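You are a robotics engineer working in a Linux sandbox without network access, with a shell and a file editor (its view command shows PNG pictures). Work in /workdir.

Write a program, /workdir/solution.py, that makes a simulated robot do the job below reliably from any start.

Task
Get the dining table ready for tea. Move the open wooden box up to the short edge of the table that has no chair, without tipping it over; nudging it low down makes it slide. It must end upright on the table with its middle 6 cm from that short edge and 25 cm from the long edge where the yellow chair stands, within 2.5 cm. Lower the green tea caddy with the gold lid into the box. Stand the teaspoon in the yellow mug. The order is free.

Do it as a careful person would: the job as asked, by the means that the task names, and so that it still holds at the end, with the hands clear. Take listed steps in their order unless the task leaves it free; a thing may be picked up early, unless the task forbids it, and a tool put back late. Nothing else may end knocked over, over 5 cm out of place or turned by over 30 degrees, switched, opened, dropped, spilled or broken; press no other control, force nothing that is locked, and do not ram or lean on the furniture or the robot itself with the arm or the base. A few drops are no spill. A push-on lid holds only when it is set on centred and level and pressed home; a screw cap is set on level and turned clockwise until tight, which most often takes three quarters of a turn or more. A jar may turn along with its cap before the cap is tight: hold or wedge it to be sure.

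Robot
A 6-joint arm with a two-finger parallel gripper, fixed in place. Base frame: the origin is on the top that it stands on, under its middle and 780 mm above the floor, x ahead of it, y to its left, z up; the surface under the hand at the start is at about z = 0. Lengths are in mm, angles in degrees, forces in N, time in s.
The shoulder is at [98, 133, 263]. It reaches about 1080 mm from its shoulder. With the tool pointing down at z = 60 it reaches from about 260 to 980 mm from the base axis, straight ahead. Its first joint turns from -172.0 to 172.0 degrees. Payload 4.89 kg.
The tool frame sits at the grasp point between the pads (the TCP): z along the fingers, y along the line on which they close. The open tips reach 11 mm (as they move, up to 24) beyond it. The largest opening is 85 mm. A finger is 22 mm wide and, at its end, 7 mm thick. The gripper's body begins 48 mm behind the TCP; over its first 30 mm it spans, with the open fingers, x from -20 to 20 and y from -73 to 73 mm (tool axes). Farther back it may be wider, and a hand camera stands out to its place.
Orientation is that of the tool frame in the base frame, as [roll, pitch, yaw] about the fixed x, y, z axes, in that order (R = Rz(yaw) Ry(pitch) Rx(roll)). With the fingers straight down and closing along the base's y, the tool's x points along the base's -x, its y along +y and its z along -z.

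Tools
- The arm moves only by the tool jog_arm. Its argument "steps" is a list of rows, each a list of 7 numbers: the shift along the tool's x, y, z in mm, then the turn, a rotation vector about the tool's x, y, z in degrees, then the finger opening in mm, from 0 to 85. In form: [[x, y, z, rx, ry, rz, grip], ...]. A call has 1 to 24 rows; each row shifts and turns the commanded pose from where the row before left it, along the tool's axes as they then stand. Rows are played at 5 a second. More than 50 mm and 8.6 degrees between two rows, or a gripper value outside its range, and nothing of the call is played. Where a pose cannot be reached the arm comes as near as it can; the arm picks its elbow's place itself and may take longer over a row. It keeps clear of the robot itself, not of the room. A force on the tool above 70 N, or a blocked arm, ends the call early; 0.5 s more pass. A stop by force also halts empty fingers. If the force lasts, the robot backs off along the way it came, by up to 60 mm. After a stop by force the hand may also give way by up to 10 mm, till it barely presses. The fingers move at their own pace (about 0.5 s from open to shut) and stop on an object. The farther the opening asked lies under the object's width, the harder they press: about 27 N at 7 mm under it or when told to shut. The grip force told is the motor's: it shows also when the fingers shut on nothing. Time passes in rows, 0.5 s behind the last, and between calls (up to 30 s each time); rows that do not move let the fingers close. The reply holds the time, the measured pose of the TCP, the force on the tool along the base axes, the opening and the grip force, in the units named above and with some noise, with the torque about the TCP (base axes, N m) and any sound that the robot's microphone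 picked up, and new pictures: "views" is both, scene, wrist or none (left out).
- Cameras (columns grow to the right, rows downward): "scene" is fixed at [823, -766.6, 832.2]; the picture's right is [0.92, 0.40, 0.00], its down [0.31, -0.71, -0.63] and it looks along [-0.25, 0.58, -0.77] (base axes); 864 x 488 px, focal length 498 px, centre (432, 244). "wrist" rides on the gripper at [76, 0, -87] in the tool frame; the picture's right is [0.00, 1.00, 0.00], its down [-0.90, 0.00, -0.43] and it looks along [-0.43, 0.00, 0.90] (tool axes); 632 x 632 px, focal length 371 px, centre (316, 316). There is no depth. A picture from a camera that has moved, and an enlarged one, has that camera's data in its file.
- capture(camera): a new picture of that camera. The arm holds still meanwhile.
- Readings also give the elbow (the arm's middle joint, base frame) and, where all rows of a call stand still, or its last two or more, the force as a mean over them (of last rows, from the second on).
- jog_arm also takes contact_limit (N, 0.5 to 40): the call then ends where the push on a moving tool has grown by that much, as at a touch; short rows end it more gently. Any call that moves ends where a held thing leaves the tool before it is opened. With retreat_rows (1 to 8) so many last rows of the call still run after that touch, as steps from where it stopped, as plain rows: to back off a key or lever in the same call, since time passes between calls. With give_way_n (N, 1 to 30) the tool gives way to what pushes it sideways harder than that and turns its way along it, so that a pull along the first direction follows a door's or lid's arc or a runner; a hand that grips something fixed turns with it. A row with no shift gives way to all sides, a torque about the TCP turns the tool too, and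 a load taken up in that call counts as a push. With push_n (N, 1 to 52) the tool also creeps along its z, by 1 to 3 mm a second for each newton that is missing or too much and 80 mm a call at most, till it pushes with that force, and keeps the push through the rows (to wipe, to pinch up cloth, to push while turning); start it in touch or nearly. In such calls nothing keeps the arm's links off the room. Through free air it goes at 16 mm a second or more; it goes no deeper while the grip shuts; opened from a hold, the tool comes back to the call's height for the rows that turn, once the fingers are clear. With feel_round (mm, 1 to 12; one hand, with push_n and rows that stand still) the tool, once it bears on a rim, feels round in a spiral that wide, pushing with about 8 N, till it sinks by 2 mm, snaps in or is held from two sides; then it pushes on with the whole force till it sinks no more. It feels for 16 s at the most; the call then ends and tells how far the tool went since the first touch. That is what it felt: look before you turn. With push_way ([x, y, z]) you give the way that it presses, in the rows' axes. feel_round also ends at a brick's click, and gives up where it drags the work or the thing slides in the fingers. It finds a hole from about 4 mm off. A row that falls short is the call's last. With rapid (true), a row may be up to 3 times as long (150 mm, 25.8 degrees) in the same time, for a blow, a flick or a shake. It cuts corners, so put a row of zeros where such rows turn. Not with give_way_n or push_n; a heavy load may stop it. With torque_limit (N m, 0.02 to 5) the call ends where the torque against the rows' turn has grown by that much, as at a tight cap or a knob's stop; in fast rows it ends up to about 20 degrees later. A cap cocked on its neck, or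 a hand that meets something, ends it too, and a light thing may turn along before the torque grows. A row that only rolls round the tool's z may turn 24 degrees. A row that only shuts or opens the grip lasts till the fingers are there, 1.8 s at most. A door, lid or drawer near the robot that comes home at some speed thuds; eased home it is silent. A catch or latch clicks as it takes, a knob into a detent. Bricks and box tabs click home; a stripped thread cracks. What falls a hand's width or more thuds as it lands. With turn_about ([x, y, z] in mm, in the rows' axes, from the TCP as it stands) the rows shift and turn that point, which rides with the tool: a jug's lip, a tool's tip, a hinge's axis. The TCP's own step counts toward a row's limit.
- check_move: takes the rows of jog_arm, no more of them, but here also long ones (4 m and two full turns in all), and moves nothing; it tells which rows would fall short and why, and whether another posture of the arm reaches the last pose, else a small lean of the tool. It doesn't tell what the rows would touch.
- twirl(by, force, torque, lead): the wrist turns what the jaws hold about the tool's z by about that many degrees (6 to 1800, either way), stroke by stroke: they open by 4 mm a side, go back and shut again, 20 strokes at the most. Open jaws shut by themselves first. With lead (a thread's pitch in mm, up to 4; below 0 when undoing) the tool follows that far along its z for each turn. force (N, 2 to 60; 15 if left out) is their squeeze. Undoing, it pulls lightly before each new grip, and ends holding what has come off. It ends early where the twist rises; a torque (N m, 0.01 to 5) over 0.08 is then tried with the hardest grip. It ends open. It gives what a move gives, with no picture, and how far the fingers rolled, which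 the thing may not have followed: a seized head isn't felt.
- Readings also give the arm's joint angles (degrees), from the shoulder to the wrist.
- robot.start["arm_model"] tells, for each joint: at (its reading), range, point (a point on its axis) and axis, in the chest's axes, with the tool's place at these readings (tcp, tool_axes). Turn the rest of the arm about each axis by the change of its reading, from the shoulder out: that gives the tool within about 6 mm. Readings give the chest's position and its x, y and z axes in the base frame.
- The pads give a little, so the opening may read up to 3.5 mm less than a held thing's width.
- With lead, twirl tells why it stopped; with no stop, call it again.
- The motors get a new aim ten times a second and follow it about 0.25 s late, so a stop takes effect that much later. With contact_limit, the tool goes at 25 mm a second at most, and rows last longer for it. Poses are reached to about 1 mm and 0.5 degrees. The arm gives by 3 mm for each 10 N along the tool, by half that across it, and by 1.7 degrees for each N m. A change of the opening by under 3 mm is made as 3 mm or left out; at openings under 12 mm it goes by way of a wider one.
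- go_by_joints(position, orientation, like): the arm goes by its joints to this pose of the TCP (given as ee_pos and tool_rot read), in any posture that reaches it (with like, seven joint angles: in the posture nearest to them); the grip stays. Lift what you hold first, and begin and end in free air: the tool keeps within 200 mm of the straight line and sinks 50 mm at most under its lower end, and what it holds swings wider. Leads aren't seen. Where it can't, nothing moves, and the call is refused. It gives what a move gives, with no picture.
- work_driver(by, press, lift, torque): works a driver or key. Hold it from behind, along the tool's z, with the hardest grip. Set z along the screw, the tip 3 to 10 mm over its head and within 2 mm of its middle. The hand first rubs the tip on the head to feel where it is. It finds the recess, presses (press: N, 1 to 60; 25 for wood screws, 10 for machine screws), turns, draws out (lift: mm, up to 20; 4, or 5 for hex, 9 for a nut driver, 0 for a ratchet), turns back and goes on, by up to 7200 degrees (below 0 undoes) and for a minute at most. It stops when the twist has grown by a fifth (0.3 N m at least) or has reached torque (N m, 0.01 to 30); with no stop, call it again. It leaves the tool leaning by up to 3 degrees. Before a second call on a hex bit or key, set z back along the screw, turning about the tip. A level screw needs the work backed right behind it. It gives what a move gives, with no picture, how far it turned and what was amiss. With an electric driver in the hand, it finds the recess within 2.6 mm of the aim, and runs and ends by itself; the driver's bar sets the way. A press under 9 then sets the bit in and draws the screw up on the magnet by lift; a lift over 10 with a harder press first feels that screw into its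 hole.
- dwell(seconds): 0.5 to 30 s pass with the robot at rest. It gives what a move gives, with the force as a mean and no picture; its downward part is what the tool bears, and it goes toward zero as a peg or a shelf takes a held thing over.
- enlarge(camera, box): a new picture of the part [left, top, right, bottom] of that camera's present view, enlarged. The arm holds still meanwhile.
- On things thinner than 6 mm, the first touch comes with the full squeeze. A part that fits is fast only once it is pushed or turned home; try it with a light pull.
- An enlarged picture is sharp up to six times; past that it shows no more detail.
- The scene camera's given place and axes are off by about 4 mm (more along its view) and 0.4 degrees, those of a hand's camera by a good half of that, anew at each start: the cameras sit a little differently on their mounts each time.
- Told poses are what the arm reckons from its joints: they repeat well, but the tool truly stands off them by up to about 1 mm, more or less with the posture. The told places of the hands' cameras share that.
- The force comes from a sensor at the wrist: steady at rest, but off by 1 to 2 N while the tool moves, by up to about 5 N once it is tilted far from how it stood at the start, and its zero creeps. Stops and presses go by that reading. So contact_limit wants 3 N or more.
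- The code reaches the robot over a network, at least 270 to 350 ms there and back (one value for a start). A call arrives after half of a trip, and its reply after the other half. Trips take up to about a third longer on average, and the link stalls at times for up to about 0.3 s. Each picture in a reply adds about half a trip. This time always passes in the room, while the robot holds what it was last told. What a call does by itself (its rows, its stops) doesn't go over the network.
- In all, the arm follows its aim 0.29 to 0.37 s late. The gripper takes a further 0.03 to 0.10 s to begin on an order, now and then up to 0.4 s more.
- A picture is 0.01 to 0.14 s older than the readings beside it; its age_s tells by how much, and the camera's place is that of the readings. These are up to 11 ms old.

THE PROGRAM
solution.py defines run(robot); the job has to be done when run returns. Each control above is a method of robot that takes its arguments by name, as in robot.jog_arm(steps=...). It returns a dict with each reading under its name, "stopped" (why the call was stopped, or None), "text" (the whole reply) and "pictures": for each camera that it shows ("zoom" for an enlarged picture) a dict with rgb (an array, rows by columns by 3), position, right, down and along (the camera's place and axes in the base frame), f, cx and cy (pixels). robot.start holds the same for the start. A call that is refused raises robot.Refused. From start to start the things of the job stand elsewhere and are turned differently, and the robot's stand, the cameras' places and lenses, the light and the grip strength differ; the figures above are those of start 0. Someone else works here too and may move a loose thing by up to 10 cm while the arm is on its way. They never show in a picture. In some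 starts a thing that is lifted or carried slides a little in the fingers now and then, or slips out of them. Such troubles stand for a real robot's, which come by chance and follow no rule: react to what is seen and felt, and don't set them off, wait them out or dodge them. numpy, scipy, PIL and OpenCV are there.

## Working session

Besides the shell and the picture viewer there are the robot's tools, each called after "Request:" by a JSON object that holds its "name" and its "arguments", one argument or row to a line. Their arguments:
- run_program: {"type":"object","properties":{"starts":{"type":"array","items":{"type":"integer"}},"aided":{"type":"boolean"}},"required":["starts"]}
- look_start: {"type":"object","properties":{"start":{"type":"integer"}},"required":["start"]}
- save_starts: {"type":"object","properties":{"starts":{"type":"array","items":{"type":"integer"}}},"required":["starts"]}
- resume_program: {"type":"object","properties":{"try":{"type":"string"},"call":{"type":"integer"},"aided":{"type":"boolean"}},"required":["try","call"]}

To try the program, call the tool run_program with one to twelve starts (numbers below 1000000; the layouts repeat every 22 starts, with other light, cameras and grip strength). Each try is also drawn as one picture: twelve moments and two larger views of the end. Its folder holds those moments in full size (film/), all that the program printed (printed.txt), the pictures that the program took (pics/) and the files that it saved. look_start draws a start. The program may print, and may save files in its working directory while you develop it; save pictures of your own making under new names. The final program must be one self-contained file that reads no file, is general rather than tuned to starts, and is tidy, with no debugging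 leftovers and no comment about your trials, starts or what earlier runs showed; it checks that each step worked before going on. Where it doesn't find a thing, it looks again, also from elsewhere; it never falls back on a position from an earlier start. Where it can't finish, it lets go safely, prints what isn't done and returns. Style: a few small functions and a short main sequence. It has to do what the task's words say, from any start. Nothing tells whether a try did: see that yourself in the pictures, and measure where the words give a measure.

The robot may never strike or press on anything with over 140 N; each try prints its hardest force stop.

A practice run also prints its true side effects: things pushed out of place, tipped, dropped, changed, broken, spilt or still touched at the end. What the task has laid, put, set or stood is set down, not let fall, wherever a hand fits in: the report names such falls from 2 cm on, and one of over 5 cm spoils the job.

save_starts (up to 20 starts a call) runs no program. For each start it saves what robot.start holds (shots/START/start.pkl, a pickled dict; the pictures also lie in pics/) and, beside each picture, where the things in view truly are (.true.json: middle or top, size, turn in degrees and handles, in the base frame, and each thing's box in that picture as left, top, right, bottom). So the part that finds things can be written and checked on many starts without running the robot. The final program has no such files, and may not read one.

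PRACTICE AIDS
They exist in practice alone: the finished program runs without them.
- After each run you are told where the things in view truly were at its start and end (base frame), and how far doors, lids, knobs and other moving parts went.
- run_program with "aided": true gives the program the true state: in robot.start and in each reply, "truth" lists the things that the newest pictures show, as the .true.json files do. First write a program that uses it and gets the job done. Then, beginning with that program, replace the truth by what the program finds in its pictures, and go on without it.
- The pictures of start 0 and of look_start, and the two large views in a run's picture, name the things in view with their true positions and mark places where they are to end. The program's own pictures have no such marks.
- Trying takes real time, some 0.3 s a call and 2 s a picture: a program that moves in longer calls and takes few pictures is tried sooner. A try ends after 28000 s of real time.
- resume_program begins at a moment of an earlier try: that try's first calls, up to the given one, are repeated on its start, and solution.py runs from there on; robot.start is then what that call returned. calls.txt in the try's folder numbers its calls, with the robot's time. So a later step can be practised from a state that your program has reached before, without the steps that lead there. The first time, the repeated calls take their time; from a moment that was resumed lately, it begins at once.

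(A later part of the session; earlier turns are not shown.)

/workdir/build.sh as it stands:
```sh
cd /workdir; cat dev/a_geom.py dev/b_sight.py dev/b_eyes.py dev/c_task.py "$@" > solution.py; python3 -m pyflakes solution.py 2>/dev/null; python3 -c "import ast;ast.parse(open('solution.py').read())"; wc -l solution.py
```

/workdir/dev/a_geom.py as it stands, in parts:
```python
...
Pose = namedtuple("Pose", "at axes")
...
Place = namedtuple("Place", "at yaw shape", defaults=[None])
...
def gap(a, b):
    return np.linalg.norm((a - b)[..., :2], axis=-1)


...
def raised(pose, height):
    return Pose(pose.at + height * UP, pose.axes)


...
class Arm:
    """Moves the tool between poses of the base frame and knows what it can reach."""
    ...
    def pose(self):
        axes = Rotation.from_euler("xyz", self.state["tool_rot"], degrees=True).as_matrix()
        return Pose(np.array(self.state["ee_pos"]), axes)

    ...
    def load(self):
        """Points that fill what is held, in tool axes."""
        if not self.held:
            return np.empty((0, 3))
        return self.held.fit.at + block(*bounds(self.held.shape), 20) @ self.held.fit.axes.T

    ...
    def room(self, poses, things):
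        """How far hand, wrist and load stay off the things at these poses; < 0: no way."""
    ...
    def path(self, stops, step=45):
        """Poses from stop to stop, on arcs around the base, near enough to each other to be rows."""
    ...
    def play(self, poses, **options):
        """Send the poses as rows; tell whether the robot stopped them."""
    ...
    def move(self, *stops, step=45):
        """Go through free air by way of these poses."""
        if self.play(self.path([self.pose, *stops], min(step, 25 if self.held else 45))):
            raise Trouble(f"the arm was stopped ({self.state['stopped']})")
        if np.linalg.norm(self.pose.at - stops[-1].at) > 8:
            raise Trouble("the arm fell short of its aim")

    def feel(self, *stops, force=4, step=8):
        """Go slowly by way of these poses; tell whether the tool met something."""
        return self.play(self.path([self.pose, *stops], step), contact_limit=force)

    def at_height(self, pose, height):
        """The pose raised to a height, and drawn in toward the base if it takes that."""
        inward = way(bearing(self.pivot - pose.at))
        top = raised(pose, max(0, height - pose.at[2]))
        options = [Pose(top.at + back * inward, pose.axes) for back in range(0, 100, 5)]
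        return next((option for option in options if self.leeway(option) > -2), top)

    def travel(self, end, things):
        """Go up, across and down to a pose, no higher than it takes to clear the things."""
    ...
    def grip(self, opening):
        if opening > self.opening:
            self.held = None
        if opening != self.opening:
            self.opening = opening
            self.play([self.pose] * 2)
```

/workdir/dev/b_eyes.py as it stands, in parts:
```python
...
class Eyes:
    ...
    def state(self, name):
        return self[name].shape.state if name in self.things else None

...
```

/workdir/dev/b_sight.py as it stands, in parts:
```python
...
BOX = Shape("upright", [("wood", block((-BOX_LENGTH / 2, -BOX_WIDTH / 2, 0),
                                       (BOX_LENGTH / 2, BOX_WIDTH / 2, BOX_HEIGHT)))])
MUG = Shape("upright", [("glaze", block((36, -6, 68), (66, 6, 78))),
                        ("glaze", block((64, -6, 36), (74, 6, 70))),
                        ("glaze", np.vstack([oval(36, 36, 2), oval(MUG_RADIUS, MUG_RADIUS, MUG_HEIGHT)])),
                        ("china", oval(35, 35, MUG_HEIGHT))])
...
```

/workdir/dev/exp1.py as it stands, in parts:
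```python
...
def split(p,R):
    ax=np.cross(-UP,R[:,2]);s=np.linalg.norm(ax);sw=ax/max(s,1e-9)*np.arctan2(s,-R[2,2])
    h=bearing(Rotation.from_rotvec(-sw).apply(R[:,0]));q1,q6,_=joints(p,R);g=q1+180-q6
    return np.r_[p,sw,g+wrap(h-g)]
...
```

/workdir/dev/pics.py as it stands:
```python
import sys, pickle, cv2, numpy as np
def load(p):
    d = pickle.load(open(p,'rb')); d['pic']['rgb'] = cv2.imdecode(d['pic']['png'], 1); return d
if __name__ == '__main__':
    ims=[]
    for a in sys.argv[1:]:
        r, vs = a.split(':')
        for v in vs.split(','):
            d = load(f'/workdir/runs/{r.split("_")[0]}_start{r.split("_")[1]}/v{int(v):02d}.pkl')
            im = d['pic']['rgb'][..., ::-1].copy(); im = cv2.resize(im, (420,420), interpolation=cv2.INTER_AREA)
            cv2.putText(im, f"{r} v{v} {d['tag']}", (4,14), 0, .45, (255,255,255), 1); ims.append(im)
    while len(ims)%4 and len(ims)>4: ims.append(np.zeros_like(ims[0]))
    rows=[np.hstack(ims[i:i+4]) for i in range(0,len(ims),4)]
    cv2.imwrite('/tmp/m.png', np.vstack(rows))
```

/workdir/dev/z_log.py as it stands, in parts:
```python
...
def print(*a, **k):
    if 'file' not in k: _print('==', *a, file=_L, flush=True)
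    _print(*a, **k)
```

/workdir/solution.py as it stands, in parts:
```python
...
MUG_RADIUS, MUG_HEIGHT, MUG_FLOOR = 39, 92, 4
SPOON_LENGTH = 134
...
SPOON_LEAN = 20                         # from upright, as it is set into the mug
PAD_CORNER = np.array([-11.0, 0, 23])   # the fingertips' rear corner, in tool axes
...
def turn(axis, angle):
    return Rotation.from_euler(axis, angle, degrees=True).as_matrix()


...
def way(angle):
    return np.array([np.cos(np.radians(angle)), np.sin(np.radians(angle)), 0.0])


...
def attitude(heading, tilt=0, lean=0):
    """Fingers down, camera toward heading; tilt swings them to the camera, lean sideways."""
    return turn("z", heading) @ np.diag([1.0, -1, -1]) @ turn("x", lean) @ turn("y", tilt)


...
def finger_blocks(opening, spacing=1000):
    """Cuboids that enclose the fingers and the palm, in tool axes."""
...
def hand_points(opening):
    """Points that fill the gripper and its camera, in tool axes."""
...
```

Request:
{"name": "run_program", "arguments": {
  "starts": [74,59,7,9,42,46,70,72],
  "aided": true
}}

```text
start 74: the program ran to its end; ended at 279 s after 115 calls; force stops 0; side effects: none; picture: runs/037_start74/film.png
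truly, at the start (base frame, mm): wooden tea box middle [651.0, -325.0, 43.0], turned -45.0 degrees; green tea caddy middle [382.0, -376.0, 48.0], turned -102.0 degrees; teaspoon middle [963.0, -139.0, 6.0], turned -41.0 degrees; yellow mug middle [812.0, -62.0, 46.0], turned -45.0 degrees; green tea caddy lid middle [381.0, -376.0, 100.0], turned to -0.0 degrees (shut 0.0, open 110.0)
truly, at the end (base frame, mm): wooden tea box middle [572.0, -550.0, 43.0], turned -47.0 degrees; green tea caddy middle [576.0, -549.0, 54.0], turned -137.0 degrees; teaspoon middle [819.0, -51.0, 66.0], turned 79.0 degrees; yellow mug middle [812.0, -62.0, 46.0], turned -45.0 degrees; green tea caddy lid middle [575.0, -548.0, 106.0], turned to -0.0 degrees (shut 0.0, open 110.0)
truly, parts that move: green tea caddy lid turns from 0 (shut) to 110 (open) degrees: -0 at the start, -0 to -0 on the way, -0 at the end
Trouble: the spoon slipped out of the fingers.
The table is ready for tea.

start 59: the program ran to its end; ended at 375 s after 152 calls; force stops 0; side effects: none; picture: runs/037_start59/film.png
truly, at the start (base frame, mm): wooden tea box middle [539.0, -153.0, 43.0], turned -45.0 degrees; dining table top [329.0, 110.0, 0.0], turned -46.0 degrees; green tea caddy middle [292.0, -472.0, 48.0], turned -76.0 degrees; teaspoon middle [853.0, -306.0, 6.0], turned -49.0 degrees; yellow mug middle [848.0, -27.0, 46.0], turned -45.0 degrees; coaster middle [298.0, 90.0, 4.0], turned -45.0 degrees
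truly, at the end (base frame, mm): wooden tea box middle [607.0, -520.0, 43.0], turned -46.0 degrees; dining table top [329.0, 110.0, 0.0], turned -46.0 degrees; green tea caddy middle [607.0, -515.0, 54.0], turned 44.0 degrees; teaspoon middle [854.0, -14.0, 66.0], turned 76.0 degrees; yellow mug middle [848.0, -27.0, 46.0], turned -45.0 degrees; green tea caddy lid middle [607.0, -516.0, 106.0], turned to -0.0 degrees (shut 0.0, open 110.0)
truly, parts that move: green tea caddy lid turns from 0 (shut) to 110 (open) degrees: -0 at the start, -0 to 1.2 on the way, -0 at the end
Trouble: the spoon slipped out of the fingers.
Trouble: the spoon slipped out of the fingers.
The table is ready for tea.

start 7: the program ran to its end; ended at 218 s after 93 calls; force stops 0; side effects: none; picture: runs/037_start7/film.png
truly, at the start (base frame, mm): wooden tea box middle [644.0, -526.0, 43.0], turned -45.0 degrees; dining table top [329.0, 39.0, 0.0], turned -46.0 degrees; green tea caddy middle [343.0, -549.0, 48.0], turned -86.0 degrees; teaspoon middle [733.0, -288.0, 6.0], turned -17.0 degrees; yellow mug middle [848.0, -98.0, 46.0], turned -45.0 degrees; green tea caddy lid middle [343.0, -550.0, 100.0], turned to -0.0 degrees (shut 0.0, open 110.0)
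truly, at the end (base frame, mm): wooden tea box middle [602.0, -581.0, 43.0], turned -46.0 degrees; dining table top [329.0, 39.0, 0.0], turned -46.0 degrees; green tea caddy middle [601.0, -580.0, 54.0], turned -136.0 degrees; teaspoon middle [852.0, -87.0, 64.0], turned 81.0 degrees; yellow mug middle [848.0, -98.0, 46.0], turned -45.0 degrees; green tea caddy lid middle [601.0, -580.0, 106.0], turned to -0.0 degrees (shut 0.0, open 110.0)
truly, parts that move: green tea caddy lid turns from 0 (shut) to 110 (open) degrees: -0 at the start, -0 to 0.9 on the way, -0 at the end
The table is ready for tea.

start 9: the program ran to its end; ended at 242 s after 103 calls; force stops 0; side effects: none; picture: runs/037_start9/film.png
truly, at the start (base frame, mm): wooden tea box middle [524.0, -430.0, 43.0], turned -45.0 degrees; dining table top [364.0, 74.0, 0.0], turned -46.0 degrees; green tea caddy middle [394.0, -541.0, 48.0], turned -121.0 degrees; teaspoon middle [584.0, -164.0, 6.0], turned 20.0 degrees; yellow mug middle [883.0, -62.0, 46.0], turned -45.0 degrees
truly, at the end (base frame, mm): wooden tea box middle [640.0, -546.0, 43.0], turned -46.0 degrees; dining table top [364.0, 74.0, 0.0], turned -46.0 degrees; green tea caddy middle [638.0, -546.0, 54.0], turned -136.0 degrees; teaspoon middle [877.0, -50.0, 60.0], turned 90.0 degrees; yellow mug middle [883.0, -62.0, 46.0], turned -45.0 degrees; green tea caddy lid middle [637.0, -545.0, 106.0], turned to -0.0 degrees (shut 0.0, open 110.0)
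truly, parts that move: green tea caddy lid turns from 0 (shut) to 110 (open) degrees: -0 at the start, -0 to -0 on the way, -0 at the end
Trouble: the spoon slipped out of the fingers.
The table is ready for tea.

start 42: the program ran to its end; ended at 377 s after 155 calls; force stops 0; side effects: none; picture: runs/037_start42/film.png
truly, at the start (base frame, mm): wooden tea box middle [517.0, -256.0, 43.0], turned -45.0 degrees; dining table top [329.0, 39.0, 0.0], turned -46.0 degrees; green tea caddy middle [395.0, -663.0, 48.0], turned -132.0 degrees; teaspoon middle [827.0, -303.0, 6.0], turned -6.0 degrees; yellow mug middle [848.0, -98.0, 46.0], turned -45.0 degrees; green tea caddy lid middle [394.0, -663.0, 100.0], turned to -0.0 degrees (shut 0.0, open 110.0)
truly, at the end (base frame, mm): wooden tea box middle [608.0, -588.0, 43.0], turned -46.0 degrees; dining table top [329.0, 39.0, 0.0], turned -46.0 degrees; green tea caddy middle [609.0, -586.0, 54.0], turned -137.0 degrees; teaspoon middle [853.0, -87.0, 65.0], turned 79.0 degrees; yellow mug middle [848.0, -98.0, 46.0], turned -45.0 degrees; green tea caddy lid middle [609.0, -586.0, 106.0], turned to -0.0 degrees (shut 0.0, open 110.0)
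truly, parts that move: green tea caddy lid turns from 0 (shut) to 110 (open) degrees: -0 at the start, -0 to -0 on the way, -0 at the end
Trouble: the spoon has slid in the fingers.
Trouble: the spoon slipped out of the fingers.
The table is ready for tea.

start 46: the program ran to its end; ended at 295 s after 124 calls; force stops 0; side effects: none; picture: runs/037_start46/film.png
truly, at the start (base frame, mm): wooden tea box middle [625.0, -470.0, 43.0], turned -45.0 degrees; dining table top [293.0, 74.0, 0.0], turned -47.0 degrees; green tea caddy middle [385.0, -479.0, 48.0], turned -128.0 degrees; teaspoon middle [782.0, -315.0, 6.0], turned -173.0 degrees; yellow mug middle [812.0, -63.0, 46.0], turned -45.0 degrees; green tea caddy lid middle [384.0, -479.0, 100.0], turned to -0.0 degrees (shut 0.0, open 110.0)
truly, at the end (base frame, mm): wooden tea box middle [570.0, -547.0, 43.0], turned -47.0 degrees; dining table top [293.0, 74.0, 0.0], turned -47.0 degrees; green tea caddy middle [570.0, -545.0, 54.0], turned -138.0 degrees; teaspoon middle [816.0, -49.0, 66.0], turned 46.0 degrees; yellow mug middle [812.0, -63.0, 46.0], turned -45.0 degrees; green tea caddy lid middle [570.0, -545.0, 106.0], turned to -0.0 degrees (shut 0.0, open 110.0)
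truly, parts that move: green tea caddy lid turns from 0 (shut) to 110 (open) degrees: -0 at the start, -0 to -0 on the way, -0 at the end
Trouble: the spoon slipped out of the fingers.
The table is ready for tea.

start 70: the program ran to its end; ended at 223 s after 94 calls; force stops 0; side effects: none; picture: runs/037_start70/film.png
truly, at the start (base frame, mm): wooden tea box middle [619.0, -409.0, 43.0], turned -45.0 degrees; dining table top [329.0, 39.0, 0.0], turned -46.0 degrees; green tea caddy middle [360.0, -572.0, 48.0], turned -145.0 degrees; teaspoon middle [883.0, -324.0, 6.0], turned -114.0 degrees; yellow mug middle [848.0, -98.0, 46.0], turned -45.0 degrees; green tea caddy lid middle [360.0, -571.0, 100.0], turned to -0.0 degrees (shut 0.0, open 110.0); coaster middle [298.0, 19.0, 4.0], turned -45.0 degrees
truly, at the end (base frame, mm): wooden tea box middle [605.0, -583.0, 43.0], turned -46.0 degrees; green tea caddy middle [610.0, -590.0, 54.0], turned -136.0 degrees; teaspoon middle [855.0, -87.0, 66.0], turned 79.0 degrees; yellow mug middle [848.0, -98.0, 46.0], turned -45.0 degrees; green tea caddy lid middle [610.0, -590.0, 106.0], turned to -0.0 degrees (shut 0.0, open 110.0)
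truly, parts that move: green tea caddy lid turns from 0 (shut) to 110 (open) degrees: -0 at the start, -0 to 6.2 on the way, -0 at the end
The table is ready for tea.

start 72: the program ran to its end; ended at 201 s after 84 calls; force stops 0; side effects: none; picture: runs/037_start72/film.png
truly, at the start (base frame, mm): wooden tea box middle [493.0, -579.0, 43.0], turned -45.0 degrees; dining table top [364.0, 4.0, 0.0], turned -46.0 degrees; green tea caddy middle [311.0, -589.0, 48.0], turned 150.0 degrees; teaspoon middle [729.0, -425.0, 6.0], turned 94.0 degrees; yellow mug middle [883.0, -133.0, 46.0], turned -45.0 degrees; coaster middle [333.0, -16.0, 4.0], turned -45.0 degrees
truly, at the end (base frame, mm): wooden tea box middle [640.0, -621.0, 43.0], turned -47.0 degrees; dining table top [364.0, 4.0, 0.0], turned -46.0 degrees; green tea caddy middle [641.0, -622.0, 54.0], turned -137.0 degrees; teaspoon middle [891.0, -121.0, 66.0], turned 83.0 degrees; yellow mug middle [883.0, -133.0, 46.0], turned -45.0 degrees; green tea caddy lid middle [641.0, -622.0, 106.0], turned to -0.0 degrees (shut 0.0, open 110.0)
truly, parts that move: green tea caddy lid turns from 0 (shut) to 110 (open) degrees: -0 at the start, -0 to 0.7 on the way, -0 at the end
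The table is ready for tea.
```

```bash
cd /workdir && for d in runs/037_* runs/031_start72 runs/029_start65 runs/029_start72 runs/026_start49; do grep -B4 -A7 -E "Trouble: the spoon (slip|has)" $d/log.txt | grep -E "stayed spoon|Trouble|!!|teaspoon|feel" | cut -c1-200 | sed "s|^|${d: -2} |"; done; python3 - <<'E'
import json
t=json.load(open('/workdir/shots/0/pics/000_scene.true.json')) if __import__('os').path.exists('/workdir/shots/0/pics/000_scene.true.json') else None
print([x for x in (t if isinstance(t,list) else t.get('things',[])) if 'spoon' in x['name']] if t else __import__('os').listdir('/workdir/shots/0/pics'))
E
```

```text
42 v11 stayed spoon<persist 68 [ 766 -336   40] 31.9
42     feel True left [ 0.2 -0.1  6.6] F[-0.4, 0.9, 1.2] w31.9
42 v12 stayed mug<persist 83 [843 -86 237] 10.5 [teaspoon [853.0, -87.0, 187.0] y84.0 t77]
42 == Trouble: the spoon has slid in the fingers.
42     feel True left [-0.5 -0.7  5.2] F[-0.1, 0.9, 0.8] w10.5
42 v13 survey<persist 106 [ 252 -526  521] 85.2 [teaspoon [765.0, -293.0, 6.0] y1.0 t0]
42     feel False left [ 0.1 -0.4  0.7] F[-0.4, 1.3, 0.9] w31.6
42 v21 stayed spoon<persist 152 [ 766 -345   40] 31.6
42     feel True left [0.8 0.3 6.8] F[-0.6, 0.9, 1.5] w31.6
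42 == Trouble: the spoon slipped out of the fingers.
42 v22 survey<persist 170 [ 252 -525  521] 85.2 [teaspoon [767.0, -300.0, 6.0] y6.0 t0]
46 v11 stayed spoon<persist 73 [ 809 -228   39] 32.0
46     feel True left [-0.4  0.   6.2] F[-1.6, -1.5, 0.6] w32.0
46    !! heard: thud [ 808. -229.  202.] [180. -30. -58.] [ -22.   39.    0.   85.  149.  107. -148.] aim [805. -48. 236.] [ 0.64 -0.04 -0.77] [-0.76  0.05 -0.64]
46 == Trouble: the spoon slipped out of the fingers.
46 v12 survey<persist 96 [ 252 -527  519] 85.2 [teaspoon [790.0, -217.0, 6.0] y-156.0 t0]
59 v11 stayed spoon<persist 78 [ 875 -273   40] 32.0
59     feel True left [ 0.4 -0.4  6.5] F[-1.0, -0.1, 1.2] w32.0
59    !! heard: thud [ 875. -274.  185.] [180. -30.  45.] [-36.  52.   0.  59. 116.  61. 101.] aim [847. -11. 235.] [ 0.65 -0.01 -0.76] [-0.76  0.01 -0.65]
59 == Trouble: the spoon slipped out of the fingers.
59 v12 survey<persist 98 [ 252 -525  520] 85.0 [teaspoon [838.0, -275.0, 6.0] y-8.0 t0]
59     feel False left [0.1 0.2 0.5] F[0.5, 0.2, -1.4] w32.0
59 v20 stayed spoon<persist 145 [ 832 -325   40] 32.0
59     feel True left [0.3 0.2 6.3] F[-0.4, 1.0, 0.5] w32.0
59 == Trouble: the spoon slipped out of the fingers.
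59 v21 survey<persist 163 [ 252 -525  520] 85.0 [teaspoon [839.0, -278.0, 6.0] y-8.0 t0]
74     feel False left [ 0.  -0.4  0.4] F[-0.6, -0.3, 0.0] w31.6
74 v08 stayed spoon<persist 51 [ 933 -175   40] 31.6
74     feel True left [ 0.1 -0.7  5.2] F[-0.4, -0.1, 0.6] w31.6
74 == Trouble: the spoon slipped out of the fingers.
74 v09 survey<persist 72 [ 252 -526  521] 85.0 [teaspoon [955.0, -148.0, 6.0] y-45.0 t0]
t9     feel False left [0.4 0.1 0.7] F[0.1, -0.2, 0.4] w31.9
t9 v08 stayed spoon<persist 51 [ 600 -207   40] 31.9
t9     feel True left [1.  0.1 6.5] F[-0.4, -1.1, 0.8] w31.9
t9 == Trouble: the spoon slipped out of the fingers.
t9 v09 survey<persist 69 [ 252 -526  520] 84.8 [teaspoon [586.0, -170.0, 6.0] y19.0 t0]
72     feel False left [0.2 0.7 0.3] F[0.5, 1.4, 0.8] w32.4
72 v11 stayed spoon<persist 65 [ 765 -372   40] 32.4
72     feel True left [-0.2  0.   6.2] F[0.7, 1.0, 2.0] w32.4
72 == Trouble: the spoon slipped out of the fingers.
[{'name': 'teaspoon', 'centre': [839.0, -362.0, 6.0], 'size': [27.0, 134.0, 12.0], 'yaw': 162.0, 'tilt': 0, 'foot_top_z': [0.0, 12.0], 'box': [508, 359, 555, 416]}]
```

```bash
cd /workdir && sh build.sh && python3 - <<'E'
from solution import *
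pts=np.vstack(finger_blocks(32,2)+[hand_points(32)])
for tilt in (30,20,10,0,-10):
    out=[]
    for hold in (16,22,28,34,40):
        axes=attitude(0,tilt); at=-(SPOON_LENGTH/2-hold)*way(0)-axes@PAD_CORNER
        R=turn('y',90-SPOON_LEAN); P=(at+pts@axes.T-[SPOON_LENGTH/2,0,5])@R.T+[12,0,MUG_FLOOR]
        r=np.hypot(P[:,0],P[:,1]); d=np.hypot(np.maximum(np.maximum(34-r,r-40),0),np.maximum(P[:,2]-92,0))
        out.append(f'{hold}:{d.min():.1f}')
    print(tilt,*out)
E
python3 dev/pics.py 037_7:8,9,10 037_42:12
```

```text
1102 solution.py
30 16:8.7 22:6.0 28:3.6 34:1.3 40:0.0
20 16:5.5 22:3.6 28:2.1 34:0.0 40:0.0
10 16:2.5 22:1.4 28:0.0 34:0.0 40:0.0
0 16:0.5 22:0.0 28:0.0 34:0.0 40:0.0
-10 16:0.0 22:0.0 28:0.0 34:0.0 40:0.0
```

View /tmp/m.png

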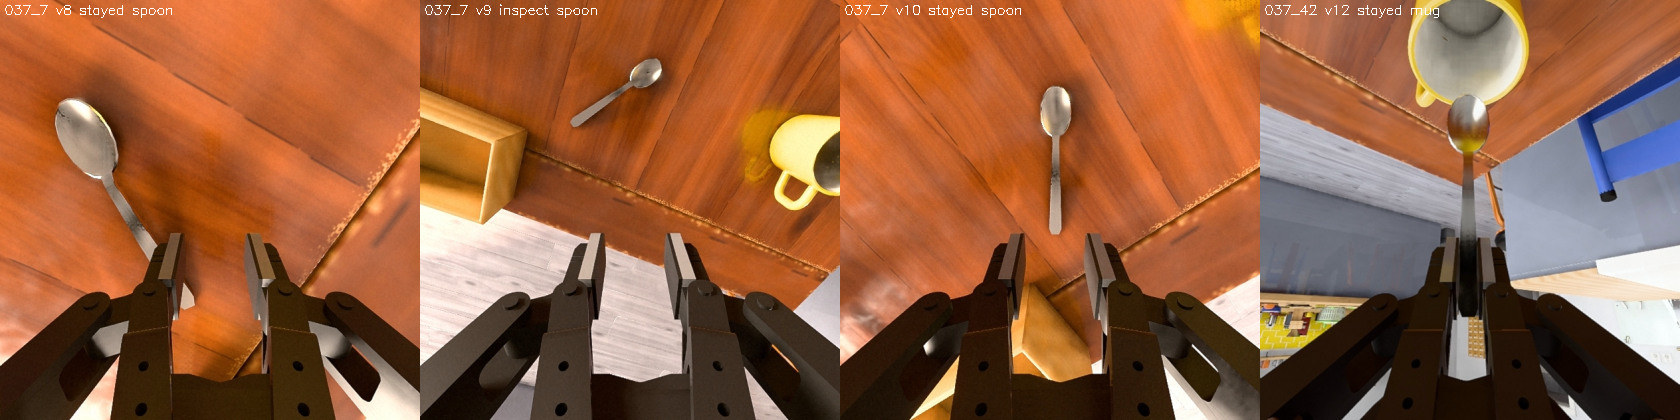

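```bash
cd /workdir && cat > dev/exp10.py <<'E'


def run(robot):
    arm = Arm(robot)
    T = {t['name']: t for t in robot.start['truth']}
    L = open('log.txt', 'w')
    def look():
        r = robot.capture(camera='wrist'); T.update({t['name']: t for t in r['truth']})
        return T['teaspoon']
    def things():
        m, b = T['yellow mug'], T['wooden tea box']
        return {'mug': Place(np.r_[m['centre'][:2], 0] - 19.5 * way(m['yaw']), m['yaw'], MUG), 'box': Place(np.r_[b['centre'][:2], 0], b['yaw'] + 90, BOX)}
    def plan(tilt, hold):
        s = T['teaspoon']; yaw = s['yaw'] + 90; axes = attitude(yaw, tilt)
        return Pose(np.r_[s['centre'][:2], 0] - (67 - hold) * way(yaw) - axes @ PAD_CORNER, axes)
    arm.grip(32)
    for tilt, hold, up in [(30, 22, 1), (30, 22, 0), (30, 38, 0), (0, 22, 0)] * 4:
        for _ in range(4):
            p = plan(tilt, hold)
            if arm.room([p, raised(p, 100)], things()) < 0: break
            arm.travel(raised(p, 50), things()); look()
            if gap(plan(tilt, hold).at, p.at) > 2: continue
            arm.feel(raised(p, 10)); look()
            if gap(plan(tilt, hold).at, p.at) < 2: break
        if arm.room([p, raised(p, 100)], things()) < 0: continue
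        arm.feel(raised(p, -6), step=2); z0 = arm.pose.at[2] - p.at[2]
        if up: arm.move(raised(arm.pose, up))
        arm.grip(0); w = arm.width; F = arm.state['contact_force'][2]; z1 = arm.pose.at[2] - p.at[2]
        q = arm.pose
        arm.play(arm.path([arm.pose, raised(q, 40)], 15)); arm.play(arm.path([arm.pose, arm.at_height(q, 190)], 25))
        s = look()
        print('RES', tilt, hold, up, 'held' if s['centre'][2] > 50 else 'LOST', f'z {z0:.1f} {z1:.1f} w {w} {arm.width} F {F}', s['tilt'], ((np.array(s['centre']) - arm.pose.at) @ arm.pose.axes).round(), file=L, flush=True)
        if s['centre'][2] > 50:
            arm.play(arm.path([arm.pose, raised(q, 15)], 25)); arm.feel(raised(q, -2), step=3, force=3)
        arm.grip(32); arm.move(raised(arm.pose, 50)); look()
E
sh build.sh dev/exp10.py
```

```text
1137 solution.py
```

Request:
{"name": "run_program", "arguments": {
  "starts": [59,42,9,46,72,7],
  "aided": true
}}

```text
start 59: the program ran to its end; ended at 356 s after 222 calls; force stops 0; side effects: none; picture: runs/038_start59/film.png
truly, at the start (base frame, mm): wooden tea box middle [539.0, -153.0, 43.0], turned -45.0 degrees; dining table top [329.0, 110.0, 0.0], turned -46.0 degrees; green tea caddy middle [292.0, -472.0, 48.0], turned -76.0 degrees; teaspoon middle [853.0, -306.0, 6.0], turned -49.0 degrees; yellow mug middle [848.0, -27.0, 46.0], turned -45.0 degrees; coaster middle [298.0, 90.0, 4.0], turned -45.0 degrees
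truly, at the end (base frame, mm): wooden tea box middle [539.0, -153.0, 43.0], turned -45.0 degrees; dining table top [329.0, 110.0, 0.0], turned -46.0 degrees; green tea caddy middle [292.0, -472.0, 48.0], turned -76.0 degrees; teaspoon middle [809.0, -357.0, 6.0], turned -50.0 degrees; yellow mug middle [848.0, -27.0, 46.0], turned -45.0 degrees

start 42: the program ran to its end; ended at 297 s after 183 calls; force stops 0; side effects: none; picture: runs/038_start42/film.png
truly, at the start (base frame, mm): wooden tea box middle [517.0, -256.0, 43.0], turned -45.0 degrees; dining table top [329.0, 39.0, 0.0], turned -46.0 degrees; green tea caddy middle [395.0, -663.0, 48.0], turned -132.0 degrees; teaspoon middle [827.0, -303.0, 6.0], turned -6.0 degrees; yellow mug middle [848.0, -98.0, 46.0], turned -45.0 degrees; green tea caddy lid middle [394.0, -663.0, 100.0], turned to -0.0 degrees (shut 0.0, open 110.0)
truly, at the end (base frame, mm): wooden tea box middle [517.0, -256.0, 43.0], turned -45.0 degrees; dining table top [329.0, 39.0, 0.0], turned -46.0 degrees; green tea caddy middle [395.0, -663.0, 48.0], turned -132.0 degrees; teaspoon middle [642.0, -426.0, 4.0], turned -73.0 degrees; yellow mug middle [848.0, -98.0, 46.0], turned -45.0 degrees; green tea caddy lid middle [394.0, -663.0, 100.0], turned to -0.0 degrees (shut 0.0, open 110.0)
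truly, parts that move: green tea caddy lid turns from 0 (shut) to 110 (open) degrees: -0 at the start, -0 to -0 on the way, -0 at the end

start 9: the program ran to its end; ended at 155 s after 94 calls; force stops 0; side effects: none; picture: runs/038_start9/film.png
truly, at the start (base frame, mm): wooden tea box middle [524.0, -430.0, 43.0], turned -45.0 degrees; dining table top [364.0, 74.0, 0.0], turned -46.0 degrees; green tea caddy middle [394.0, -541.0, 48.0], turned -121.0 degrees; teaspoon middle [584.0, -164.0, 6.0], turned 20.0 degrees; yellow mug middle [883.0, -62.0, 46.0], turned -45.0 degrees
truly, at the end (base frame, mm): wooden tea box middle [524.0, -430.0, 43.0], turned -45.0 degrees; dining table top [364.0, 74.0, 0.0], turned -46.0 degrees; green tea caddy middle [394.0, -541.0, 48.0], turned -121.0 degrees; teaspoon middle [636.0, -286.0, 6.0], turned 9.0 degrees; yellow mug middle [883.0, -62.0, 46.0], turned -45.0 degrees
truly, parts that move: green tea caddy lid turns from 0 (shut) to 110 (open) degrees: -0 at the start, -0 to -0 on the way, -0 at the end

start 46: the program ran to its end; ended at 368 s after 223 calls; force stops 0; side effects: none; picture: runs/038_start46/film.png
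truly, at the start (base frame, mm): wooden tea box middle [625.0, -470.0, 43.0], turned -45.0 degrees; dining table top [293.0, 74.0, 0.0], turned -47.0 degrees; green tea caddy middle [385.0, -479.0, 48.0], turned -128.0 degrees; teaspoon middle [782.0, -315.0, 6.0], turned -173.0 degrees; yellow mug middle [812.0, -63.0, 46.0], turned -45.0 degrees; green tea caddy lid middle [384.0, -479.0, 100.0], turned to -0.0 degrees (shut 0.0, open 110.0)
truly, at the end (base frame, mm): wooden tea box middle [625.0, -470.0, 43.0], turned -45.0 degrees; dining table top [293.0, 74.0, 0.0], turned -47.0 degrees; green tea caddy middle [385.0, -479.0, 48.0], turned -128.0 degrees; teaspoon middle [786.0, -301.0, 6.0], turned -163.0 degrees; yellow mug middle [812.0, -63.0, 46.0], turned -45.0 degrees; green tea caddy lid middle [384.0, -479.0, 100.0], turned to -0.0 degrees (shut 0.0, open 110.0)
truly, parts that move: green tea caddy lid turns from 0 (shut) to 110 (open) degrees: -0 at the start, -0 to -0 on the way, -0 at the end

start 72: the program ran to its end; ended at 87 s after 53 calls; force stops 0; side effects: none; picture: runs/038_start72/film.png
truly, at the start (base frame, mm): wooden tea box middle [493.0, -579.0, 43.0], turned -45.0 degrees; dining table top [364.0, 4.0, 0.0], turned -46.0 degrees; green tea caddy middle [311.0, -589.0, 48.0], turned 150.0 degrees; teaspoon middle [729.0, -425.0, 6.0], turned 94.0 degrees; yellow mug middle [883.0, -133.0, 46.0], turned -45.0 degrees; coaster middle [333.0, -16.0, 4.0], turned -45.0 degrees
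truly, at the end (base frame, mm): wooden tea box middle [493.0, -579.0, 43.0], turned -45.0 degrees; dining table top [364.0, 4.0, 0.0], turned -46.0 degrees; green tea caddy middle [311.0, -589.0, 48.0], turned 150.0 degrees; teaspoon middle [744.0, -388.0, 6.0], turned 58.0 degrees; yellow mug middle [883.0, -133.0, 46.0], turned -45.0 degrees

start 7: the program ran to its end; ended at 318 s after 196 calls; force stops 0; side effects: none; picture: runs/038_start7/film.png
truly, at the start (base frame, mm): wooden tea box middle [644.0, -526.0, 43.0], turned -45.0 degrees; dining table top [329.0, 39.0, 0.0], turned -46.0 degrees; green tea caddy middle [343.0, -549.0, 48.0], turned -86.0 degrees; teaspoon middle [733.0, -288.0, 6.0], turned -17.0 degrees; yellow mug middle [848.0, -98.0, 46.0], turned -45.0 degrees; green tea caddy lid middle [343.0, -550.0, 100.0], turned to -0.0 degrees (shut 0.0, open 110.0)
truly, at the end (base frame, mm): wooden tea box middle [643.0, -526.0, 43.0], turned -45.0 degrees; dining table top [329.0, 39.0, 0.0], turned -46.0 degrees; green tea caddy middle [343.0, -549.0, 48.0], turned -86.0 degrees; teaspoon middle [630.0, -250.0, 6.0], turned 107.0 degrees; yellow mug middle [848.0, -98.0, 46.0], turned -45.0 degrees
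truly, parts that move: green tea caddy lid turns from 0 (shut) to 110 (open) degrees: -0 at the start, -0 to -0 on the way, -0 at the end
```

```bash
cd /workdir && cat runs/038_*/log.txt | awk '{k=$2" "$3" "$4; n[k]++; if($5=="LOST") l[k]++} END{for(k in n) print k, l[k]+0"/"n[k]}'; head -16 runs/038_start42/log.txt; head -16 runs/038_start9/log.txt
```

```text
30 22 0 4/15
30 22 1 1/15
30 38 0 3/16
0 22 0 8/24
RES 30 22 1 held z 0.9 2.1 w 10.8 10.8 F 0.5 0 [30. -0. 43.]
RES 30 22 0 held z 0.7 1.5 w 10.8 10.8 F 3.0 1 [30. -0. 42.]
RES 30 38 0 held z 0.6 1.5 w 9.6 9.6 F 2.6 0 [16.  0. 33.]
RES 0 22 0 held z 0.8 1.9 w 10.8 10.5 F 2.6 2 [32. -0. 21.]
RES 30 22 1 LOST z 0.8 1.7 w 10.8 0.0 F 0.4 0 [-60.  -3. 177.]
RES 30 22 0 held z 0.8 1.6 w 10.8 10.8 F 2.8 0 [29.  0. 42.]
RES 30 38 0 held z 0.6 1.4 w 9.6 9.6 F 2.5 0 [17.  0. 34.]
RES 0 22 0 held z 0.8 1.7 w 10.8 10.8 F 2.5 0 [35.  0. 18.]
RES 0 22 0 held z 0.7 1.6 w 10.8 10.8 F 2.5 0 [34. -0. 19.]
RES 30 22 1 held z 0.8 1.7 w 26.7 26.7 F 1.2 175 [29. -0. 44.]
RES 30 22 0 LOST z 0.7 1.1 w 26.7 0.0 F 2.4 175 [-128.   30.  141.]
RES 30 38 0 held z 0.8 1.6 w 6.8 6.8 F 3.5 179 [14. -0. 32.]
RES 0 22 0 held z 0.6 1.1 w 25.7 25.7 F 2.3 175 [34.  0. 20.]
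RES 30 22 1 held z 0.6 1.5 w 10.7 10.5 F 0.0 2 [25. -0. 41.]
RES 30 22 0 LOST z 0.3 1.3 w 10.7 0.0 F 2.7 0 [-57.  -1. 180.]
RES 30 38 0 held z 0.7 1.3 w 9.7 9.7 F 2.5 0 [17.  1. 34.]
RES 0 22 0 LOST z 0.6 1.6 w 10.7 0.0 F 2.4 0 [-79.   9. 185.]
RES 0 22 0 held z 0.6 1.4 w 10.7 10.7 F 2.6 0 [35. -0. 18.]
RES 0 22 0 LOST z 0.6 1.6 w 10.7 0.0 F 3.1 0 [ 27.  -0. 184.]
RES 0 22 0 held z 0.6 1.8 w 10.7 10.7 F 3.0 0 [35. -0. 19.]
```

```bash
cd /workdir && sh build.sh dev/z_log.py && cat > dev/res.py <<'E'
import sys, glob, pickle, numpy as np
for run in sorted(glob.glob('/workdir/runs/' + sys.argv[1]), key=lambda r: int(r.split('start')[-1])):
    files = sorted(glob.glob(run + '/v*.pkl'), key=lambda f: int(f.split('/v')[-1][:-4]))
    a, b = (pickle.load(open(f, 'rb'))['truth'] for f in (files[2], files[-1]))
    c = lambda T, n: np.array(T[n]['centre'])
    mark = c(a, 'yellow mug')[:2] + [-233, -489]; box = c(b, 'wooden tea box')[:2]
    tr = [l[12:50].strip() for l in open(run + '/log.txt') if l.startswith('== Trouble')]
    print(run.split('start')[-1], 'mark %.0f words %.0f' % (np.hypot(*(box - mark)), np.hypot(*(box - mark - [-16.6, -1.4]))), 'caddy', c(b, 'green tea caddy')[2], 'spoon', c(b, 'teaspoon')[2], 'views', len(files), tr[:6])
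E
```

```text
1151 solution.py
```

Request:
{"name": "run_program", "arguments": {
  "starts": [76,77,78,79,80,81,82,83,84,85,86,87],
  "aided": true
}}

```text
start 76: the program ran to its end; ended at 260 s after 113 calls; force stops 0; side effects: none; picture: runs/039_start76/film.png
truly, at the start (base frame, mm): wooden tea box middle [687.0, -481.0, 43.0], turned -45.0 degrees; dining table top [329.0, 39.0, 0.0], turned -46.0 degrees; green tea caddy middle [306.0, -540.0, 48.0], turned 70.0 degrees; teaspoon middle [701.0, -275.0, 6.0], turned 103.0 degrees; yellow mug middle [848.0, -98.0, 46.0], turned -45.0 degrees; coaster middle [298.0, 19.0, 4.0], turned -45.0 degrees
truly, at the end (base frame, mm): wooden tea box middle [606.0, -583.0, 43.0], turned -47.0 degrees; green tea caddy middle [607.0, -584.0, 54.0], turned 43.0 degrees; teaspoon middle [851.0, -87.0, 64.0], turned 84.0 degrees; yellow mug middle [848.0, -98.0, 46.0], turned -45.0 degrees; green tea caddy lid middle [607.0, -584.0, 106.0], turned to -0.0 degrees (shut 0.0, open 110.0)
truly, parts that move: green tea caddy lid turns from 0 (shut) to 110 (open) degrees: -0 at the start, -0 to -0 on the way, -0 at the end
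Trouble: the spoon slipped out of the fingers.
The table is ready for tea.

start 77: the program ran to its end; ended at 403 s after 161 calls; force stops 0; side effects: none; picture: runs/039_start77/film.png
truly, at the start (base frame, mm): wooden tea box middle [649.0, -273.0, 43.0], turned -45.0 degrees; dining table top [364.0, 74.0, 0.0], turned -46.0 degrees; green tea caddy middle [456.0, -292.0, 48.0], turned 116.0 degrees; teaspoon middle [794.0, -385.0, 6.0], turned -127.0 degrees; yellow mug middle [883.0, -62.0, 46.0], turned -45.0 degrees; coaster middle [333.0, 55.0, 4.0], turned -45.0 degrees; green tea caddy lid middle [457.0, -291.0, 100.0], turned to -0.0 degrees (shut 0.0, open 110.0)
truly, at the end (base frame, mm): wooden tea box middle [646.0, -552.0, 43.0], turned -46.0 degrees; dining table top [364.0, 74.0, 0.0], turned -46.0 degrees; green tea caddy middle [645.0, -550.0, 54.0], turned 44.0 degrees; teaspoon middle [888.0, -50.0, 66.0], turned 72.0 degrees; yellow mug middle [883.0, -62.0, 46.0], turned -45.0 degrees; green tea caddy lid middle [646.0, -550.0, 106.0], turned to -0.0 degrees (shut 0.0, open 110.0)
truly, parts that move: green tea caddy lid turns from 0 (shut) to 110 (open) degrees: -0 at the start, -0 to -0 on the way, -0 at the end
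Trouble: there is no room to stand the spoon in the mug.
Trouble: there is no room to take the caddy.
Trouble: there is no room to push the box.
The table is ready for tea.

start 78: the program ran to its end; ended at 210 s after 86 calls; force stops 0; side effects: none; picture: runs/039_start78/film.png
truly, at the start (base frame, mm): wooden tea box middle [697.0, -374.0, 43.0], turned -45.0 degrees; dining table top [329.0, 110.0, 0.0], turned -46.0 degrees; green tea caddy middle [393.0, -230.0, 48.0], turned -32.0 degrees; teaspoon middle [927.0, -167.0, 6.0], turned -102.0 degrees; yellow mug middle [848.0, -27.0, 46.0], turned -45.0 degrees; green tea caddy lid middle [392.0, -230.0, 100.0], turned to -0.0 degrees (shut 0.0, open 110.0)
truly, at the end (base frame, mm): wooden tea box middle [607.0, -515.0, 43.0], turned -47.0 degrees; dining table top [329.0, 110.0, 0.0], turned -46.0 degrees; green tea caddy middle [607.0, -514.0, 54.0], turned 43.0 degrees; teaspoon middle [851.0, -16.0, 65.0], turned 70.0 degrees; yellow mug middle [848.0, -27.0, 46.0], turned -45.0 degrees; green tea caddy lid middle [608.0, -514.0, 106.0], turned to -0.0 degrees (shut 0.0, open 110.0)
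truly, parts that move: green tea caddy lid turns from 0 (shut) to 110 (open) degrees: -0 at the start, -0 to -0 on the way, -0 at the end
The table is ready for tea.

start 79: the program ran to its end; ended at 201 s after 85 calls; force stops 0; side effects: none; picture: runs/039_start79/film.png
truly, at the start (base frame, mm): wooden tea box middle [534.0, -590.0, 43.0], turned -45.0 degrees; dining table top [364.0, 74.0, 0.0], turned -46.0 degrees; green tea caddy middle [432.0, -499.0, 48.0], turned 124.0 degrees; teaspoon middle [645.0, -191.0, 6.0], turned 177.0 degrees; yellow mug middle [883.0, -62.0, 46.0], turned -45.0 degrees
truly, at the end (base frame, mm): wooden tea box middle [635.0, -549.0, 43.0], turned -47.0 degrees; dining table top [364.0, 74.0, 0.0], turned -46.0 degrees; green tea caddy middle [631.0, -549.0, 54.0], turned -137.0 degrees; yellow mug middle [883.0, -62.0, 46.0], turned -45.0 degrees; green tea caddy lid middle [631.0, -549.0, 106.0], turned to -0.0 degrees (shut 0.0, open 110.0)
truly, parts that move: green tea caddy lid turns from 0 (shut) to 110 (open) degrees: -0 at the start, -0 to -0 on the way, -0 at the end
The table is ready for tea.

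start 80: the program ran to its end; ended at 199 s after 84 calls; force stops 0; side effects: none; picture: runs/039_start80/film.png
truly, at the start (base frame, mm): wooden tea box middle [536.0, -387.0, 43.0], turned -45.0 degrees; dining table top [364.0, 4.0, 0.0], turned -47.0 degrees; green tea caddy middle [490.0, -712.0, 48.0], turned -88.0 degrees; teaspoon middle [638.0, -122.0, 6.0], turned 59.0 degrees; yellow mug middle [883.0, -133.0, 46.0], turned -45.0 degrees; green tea caddy lid middle [489.0, -712.0, 100.0], turned to -0.0 degrees (shut 0.0, open 110.0)
truly, at the end (base frame, mm): wooden tea box middle [639.0, -619.0, 43.0], turned -47.0 degrees; dining table top [364.0, 4.0, 0.0], turned -47.0 degrees; green tea caddy middle [642.0, -615.0, 54.0], turned -137.0 degrees; teaspoon middle [888.0, -121.0, 65.0], turned 87.0 degrees; yellow mug middle [883.0, -133.0, 46.0], turned -45.0 degrees; green tea caddy lid middle [641.0, -615.0, 106.0], turned to -0.0 degrees (shut 0.0, open 110.0)
truly, parts that move: green tea caddy lid turns from 0 (shut) to 110 (open) degrees: -0 at the start, -0 to -0 on the way, -0 at the end
The table is ready for tea.

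start 81: the program ran to its end; ended at 213 s after 86 calls; force stops 0; side effects: none; picture: runs/039_start81/film.png
truly, at the start (base frame, mm): wooden tea box middle [539.0, -153.0, 43.0], turned -45.0 degrees; dining table top [329.0, 110.0, 0.0], turned -46.0 degrees; green tea caddy middle [292.0, -472.0, 48.0], turned -76.0 degrees; teaspoon middle [853.0, -306.0, 6.0], turned -49.0 degrees; yellow mug middle [848.0, -27.0, 46.0], turned -45.0 degrees
truly, at the end (base frame, mm): wooden tea box middle [605.0, -515.0, 43.0], turned -46.0 degrees; dining table top [329.0, 110.0, 0.0], turned -46.0 degrees; green tea caddy middle [604.0, -513.0, 54.0], turned 43.0 degrees; yellow mug middle [848.0, -27.0, 46.0], turned -45.0 degrees; green tea caddy lid middle [604.0, -513.0, 106.0], turned to -0.0 degrees (shut 0.0, open 110.0)
truly, parts that move: green tea caddy lid turns from 0 (shut) to 110 (open) degrees: -0 at the start, -0 to -0 on the way, -0 at the end
The table is ready for tea.

start 82: the program ran to its end; ended at 437 s after 190 calls; force stops 0; side effects: none; picture: runs/039_start82/film.png
truly, at the start (base frame, mm): wooden tea box middle [616.0, -400.0, 43.0], turned -45.0 degrees; dining table top [293.0, 4.0, 0.0], turned -47.0 degrees; green tea caddy middle [264.0, -613.0, 48.0], turned -159.0 degrees; teaspoon middle [551.0, -212.0, 6.0], turned 32.0 degrees; yellow mug middle [812.0, -133.0, 46.0], turned -45.0 degrees
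truly, at the end (base frame, mm): wooden tea box middle [571.0, -619.0, 43.0], turned -46.0 degrees; green tea caddy middle [570.0, -619.0, 54.0], turned 44.0 degrees; teaspoon middle [818.0, -124.0, 65.0], turned 83.0 degrees; yellow mug middle [812.0, -133.0, 46.0], turned -45.0 degrees; green tea caddy lid middle [570.0, -619.0, 106.0], turned to -0.0 degrees (shut 0.0, open 110.0)
truly, parts that move: green tea caddy lid turns from 0 (shut) to 110 (open) degrees: -0 at the start, -0 to 55.3 on the way, -0 at the end
Trouble: the caddy has slid in the fingers.
Trouble: the caddy slipped out of the fingers.
Trouble: the caddy slipped out of the fingers.
The table is ready for tea.

start 83: the program ran to its end; ended at 185 s after 76 calls; force stops 0; side effects: none; picture: runs/039_start83/film.png
truly, at the start (base frame, mm): wooden tea box middle [745.0, -408.0, 43.0], turned -45.0 degrees; dining table top [293.0, 74.0, 0.0], turned -46.0 degrees; green tea caddy middle [293.0, -566.0, 48.0], turned -118.0 degrees; teaspoon middle [512.0, -219.0, 6.0], turned 149.0 degrees; yellow mug middle [812.0, -62.0, 46.0], turned -45.0 degrees
truly, at the end (base frame, mm): wooden tea box middle [569.0, -558.0, 43.0], turned -47.0 degrees; dining table top [293.0, 74.0, 0.0], turned -46.0 degrees; green tea caddy middle [568.0, -559.0, 54.0], turned -137.0 degrees; yellow mug middle [812.0, -62.0, 46.0], turned -45.0 degrees; green tea caddy lid middle [568.0, -558.0, 106.0], turned to -0.0 degrees (shut 0.0, open 110.0)
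truly, parts that move: green tea caddy lid turns from 0 (shut) to 110 (open) degrees: -0 at the start, -0 to -0 on the way, -0 at the end
The table is ready for tea.

start 84: the program ran to its end; ended at 209 s after 93 calls; force stops 0; side effects: none; picture: runs/039_start84/film.png
truly, at the start (base frame, mm): wooden tea box middle [555.0, -485.0, 43.0], turned -45.0 degrees; dining table top [364.0, 74.0, 0.0], turned -46.0 degrees; green tea caddy middle [447.0, -270.0, 48.0], turned 38.0 degrees; teaspoon middle [743.0, -284.0, 6.0], turned -142.0 degrees; yellow mug middle [883.0, -62.0, 46.0], turned -45.0 degrees; green tea caddy lid middle [448.0, -270.0, 100.0], turned to -0.0 degrees (shut 0.0, open 110.0)
truly, at the end (base frame, mm): wooden tea box middle [640.0, -545.0, 43.0], turned -46.0 degrees; dining table top [364.0, 74.0, 0.0], turned -46.0 degrees; green tea caddy middle [635.0, -547.0, 54.0], turned 44.0 degrees; teaspoon middle [888.0, -50.0, 65.0], turned 80.0 degrees; yellow mug middle [883.0, -62.0, 46.0], turned -45.0 degrees; green tea caddy lid middle [636.0, -547.0, 106.0], turned to -0.0 degrees (shut 0.0, open 110.0)
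truly, parts that move: green tea caddy lid turns from 0 (shut) to 110 (open) degrees: -0 at the start, -0 to -0 on the way, -0 at the end
The table is ready for tea.

start 85: the program ran to its end; ended at 198 s after 88 calls; force stops 0; side effects: none; picture: runs/039_start85/film.png
truly, at the start (base frame, mm): wooden tea box middle [582.0, -532.0, 43.0], turned -45.0 degrees; dining table top [293.0, 4.0, 0.0], turned -46.0 degrees; green tea caddy middle [480.0, -453.0, 48.0], turned 53.0 degrees; teaspoon middle [567.0, -343.0, 6.0], turned 115.0 degrees; yellow mug middle [812.0, -133.0, 46.0], turned -45.0 degrees; green tea caddy lid middle [481.0, -453.0, 100.0], turned to -0.0 degrees (shut 0.0, open 110.0)
truly, at the end (base frame, mm): wooden tea box middle [567.0, -619.0, 43.0], turned -47.0 degrees; dining table top [293.0, 4.0, 0.0], turned -46.0 degrees; green tea caddy middle [564.0, -615.0, 54.0], turned 44.0 degrees; teaspoon middle [814.0, -121.0, 65.0], turned 125.0 degrees; yellow mug middle [812.0, -133.0, 46.0], turned -45.0 degrees; green tea caddy lid middle [565.0, -616.0, 106.0], turned to -0.0 degrees (shut 0.0, open 110.0)
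truly, parts that move: green tea caddy lid turns from 0 (shut) to 110 (open) degrees: -0 at the start, -0 to -0 on the way, -0 at the end
The table is ready for tea.

start 86: the program ran to its end; ended at 234 s after 93 calls; force stops 0; side effects: none; picture: runs/039_start86/film.png
truly, at the start (base frame, mm): wooden tea box middle [517.0, -256.0, 43.0], turned -45.0 degrees; dining table top [329.0, 39.0, 0.0], turned -46.0 degrees; green tea caddy middle [395.0, -663.0, 48.0], turned -132.0 degrees; teaspoon middle [827.0, -303.0, 6.0], turned -6.0 degrees; yellow mug middle [848.0, -98.0, 46.0], turned -45.0 degrees
truly, at the end (base frame, mm): wooden tea box middle [606.0, -586.0, 43.0], turned -46.0 degrees; dining table top [329.0, 39.0, 0.0], turned -46.0 degrees; green tea caddy middle [608.0, -585.0, 54.0], turned -136.0 degrees; teaspoon middle [853.0, -85.0, 65.0], turned 85.0 degrees; yellow mug middle [848.0, -98.0, 46.0], turned -45.0 degrees; green tea caddy lid middle [608.0, -585.0, 106.0], turned to -0.0 degrees (shut 0.0, open 110.0)
truly, parts that move: green tea caddy lid turns from 0 (shut) to 110 (open) degrees: -0 at the start, -0 to -0 on the way, -0 at the end
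The table is ready for tea.

start 87: the program ran to its end; ended at 249 s after 100 calls; force stops 0; side effects: none; picture: runs/039_start87/film.png
truly, at the start (base frame, mm): wooden tea box middle [857.0, -436.0, 43.0], turned -45.0 degrees; dining table top [400.0, 39.0, 0.0], turned -47.0 degrees; green tea caddy middle [361.0, -571.0, 48.0], turned -121.0 degrees; teaspoon middle [761.0, -260.0, 6.0], turned 101.0 degrees; yellow mug middle [918.0, -98.0, 46.0], turned -45.0 degrees; green tea caddy lid middle [361.0, -570.0, 100.0], turned to -0.0 degrees (shut 0.0, open 110.0)
truly, at the end (base frame, mm): wooden tea box middle [678.0, -582.0, 43.0], turned -47.0 degrees; dining table top [400.0, 39.0, 0.0], turned -47.0 degrees; green tea caddy middle [680.0, -579.0, 54.0], turned -137.0 degrees; teaspoon middle [923.0, -85.0, 64.0], turned 84.0 degrees; yellow mug middle [918.0, -98.0, 46.0], turned -45.0 degrees; green tea caddy lid middle [680.0, -578.0, 106.0], turned to -0.0 degrees (shut 0.0, open 110.0)
truly, parts that move: green tea caddy lid turns from 0 (shut) to 110 (open) degrees: -0 at the start, -0 to -0 on the way, -0 at the end
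Trouble: there is no room to lower the caddy into the box.
The table is ready for tea.
```

```bash
cd /workdir && python3 dev/res.py '039_*'
```

```text
76 mark 10 words 9 caddy 54.0 spoon 64.0 views 38 ['the spoon slipped out of the fingers.']
77 mark 4 words 13 caddy 54.0 spoon 66.0 views 56 ['there is no room to stand the spoon in', 'there is no room to take the caddy.', 'there is no room to push the box.']
78 mark 8 words 9 caddy 54.0 spoon 65.0 views 29 []
79 mark 15 words 4 caddy 54.0 spoon 64.0 views 29 []
80 mark 11 words 7 caddy 54.0 spoon 65.0 views 29 []
81 mark 10 words 7 caddy 54.0 spoon 59.0 views 29 []
82 mark 9 words 10 caddy 54.0 spoon 65.0 views 61 ['the caddy has slid in the fingers.', 'the caddy slipped out of the fingers.', 'the caddy slipped out of the fingers.']
83 mark 12 words 9 caddy 54.0 spoon 65.0 views 26 []
84 mark 12 words 10 caddy 54.0 spoon 65.0 views 32 []
85 mark 12 words 6 caddy 54.0 spoon 65.0 views 31 []
86 mark 9 words 8 caddy 54.0 spoon 65.0 views 32 []
87 mark 9 words 12 caddy 54.0 spoon 64.0 views 37 ['there is no room to lower the caddy in']
```

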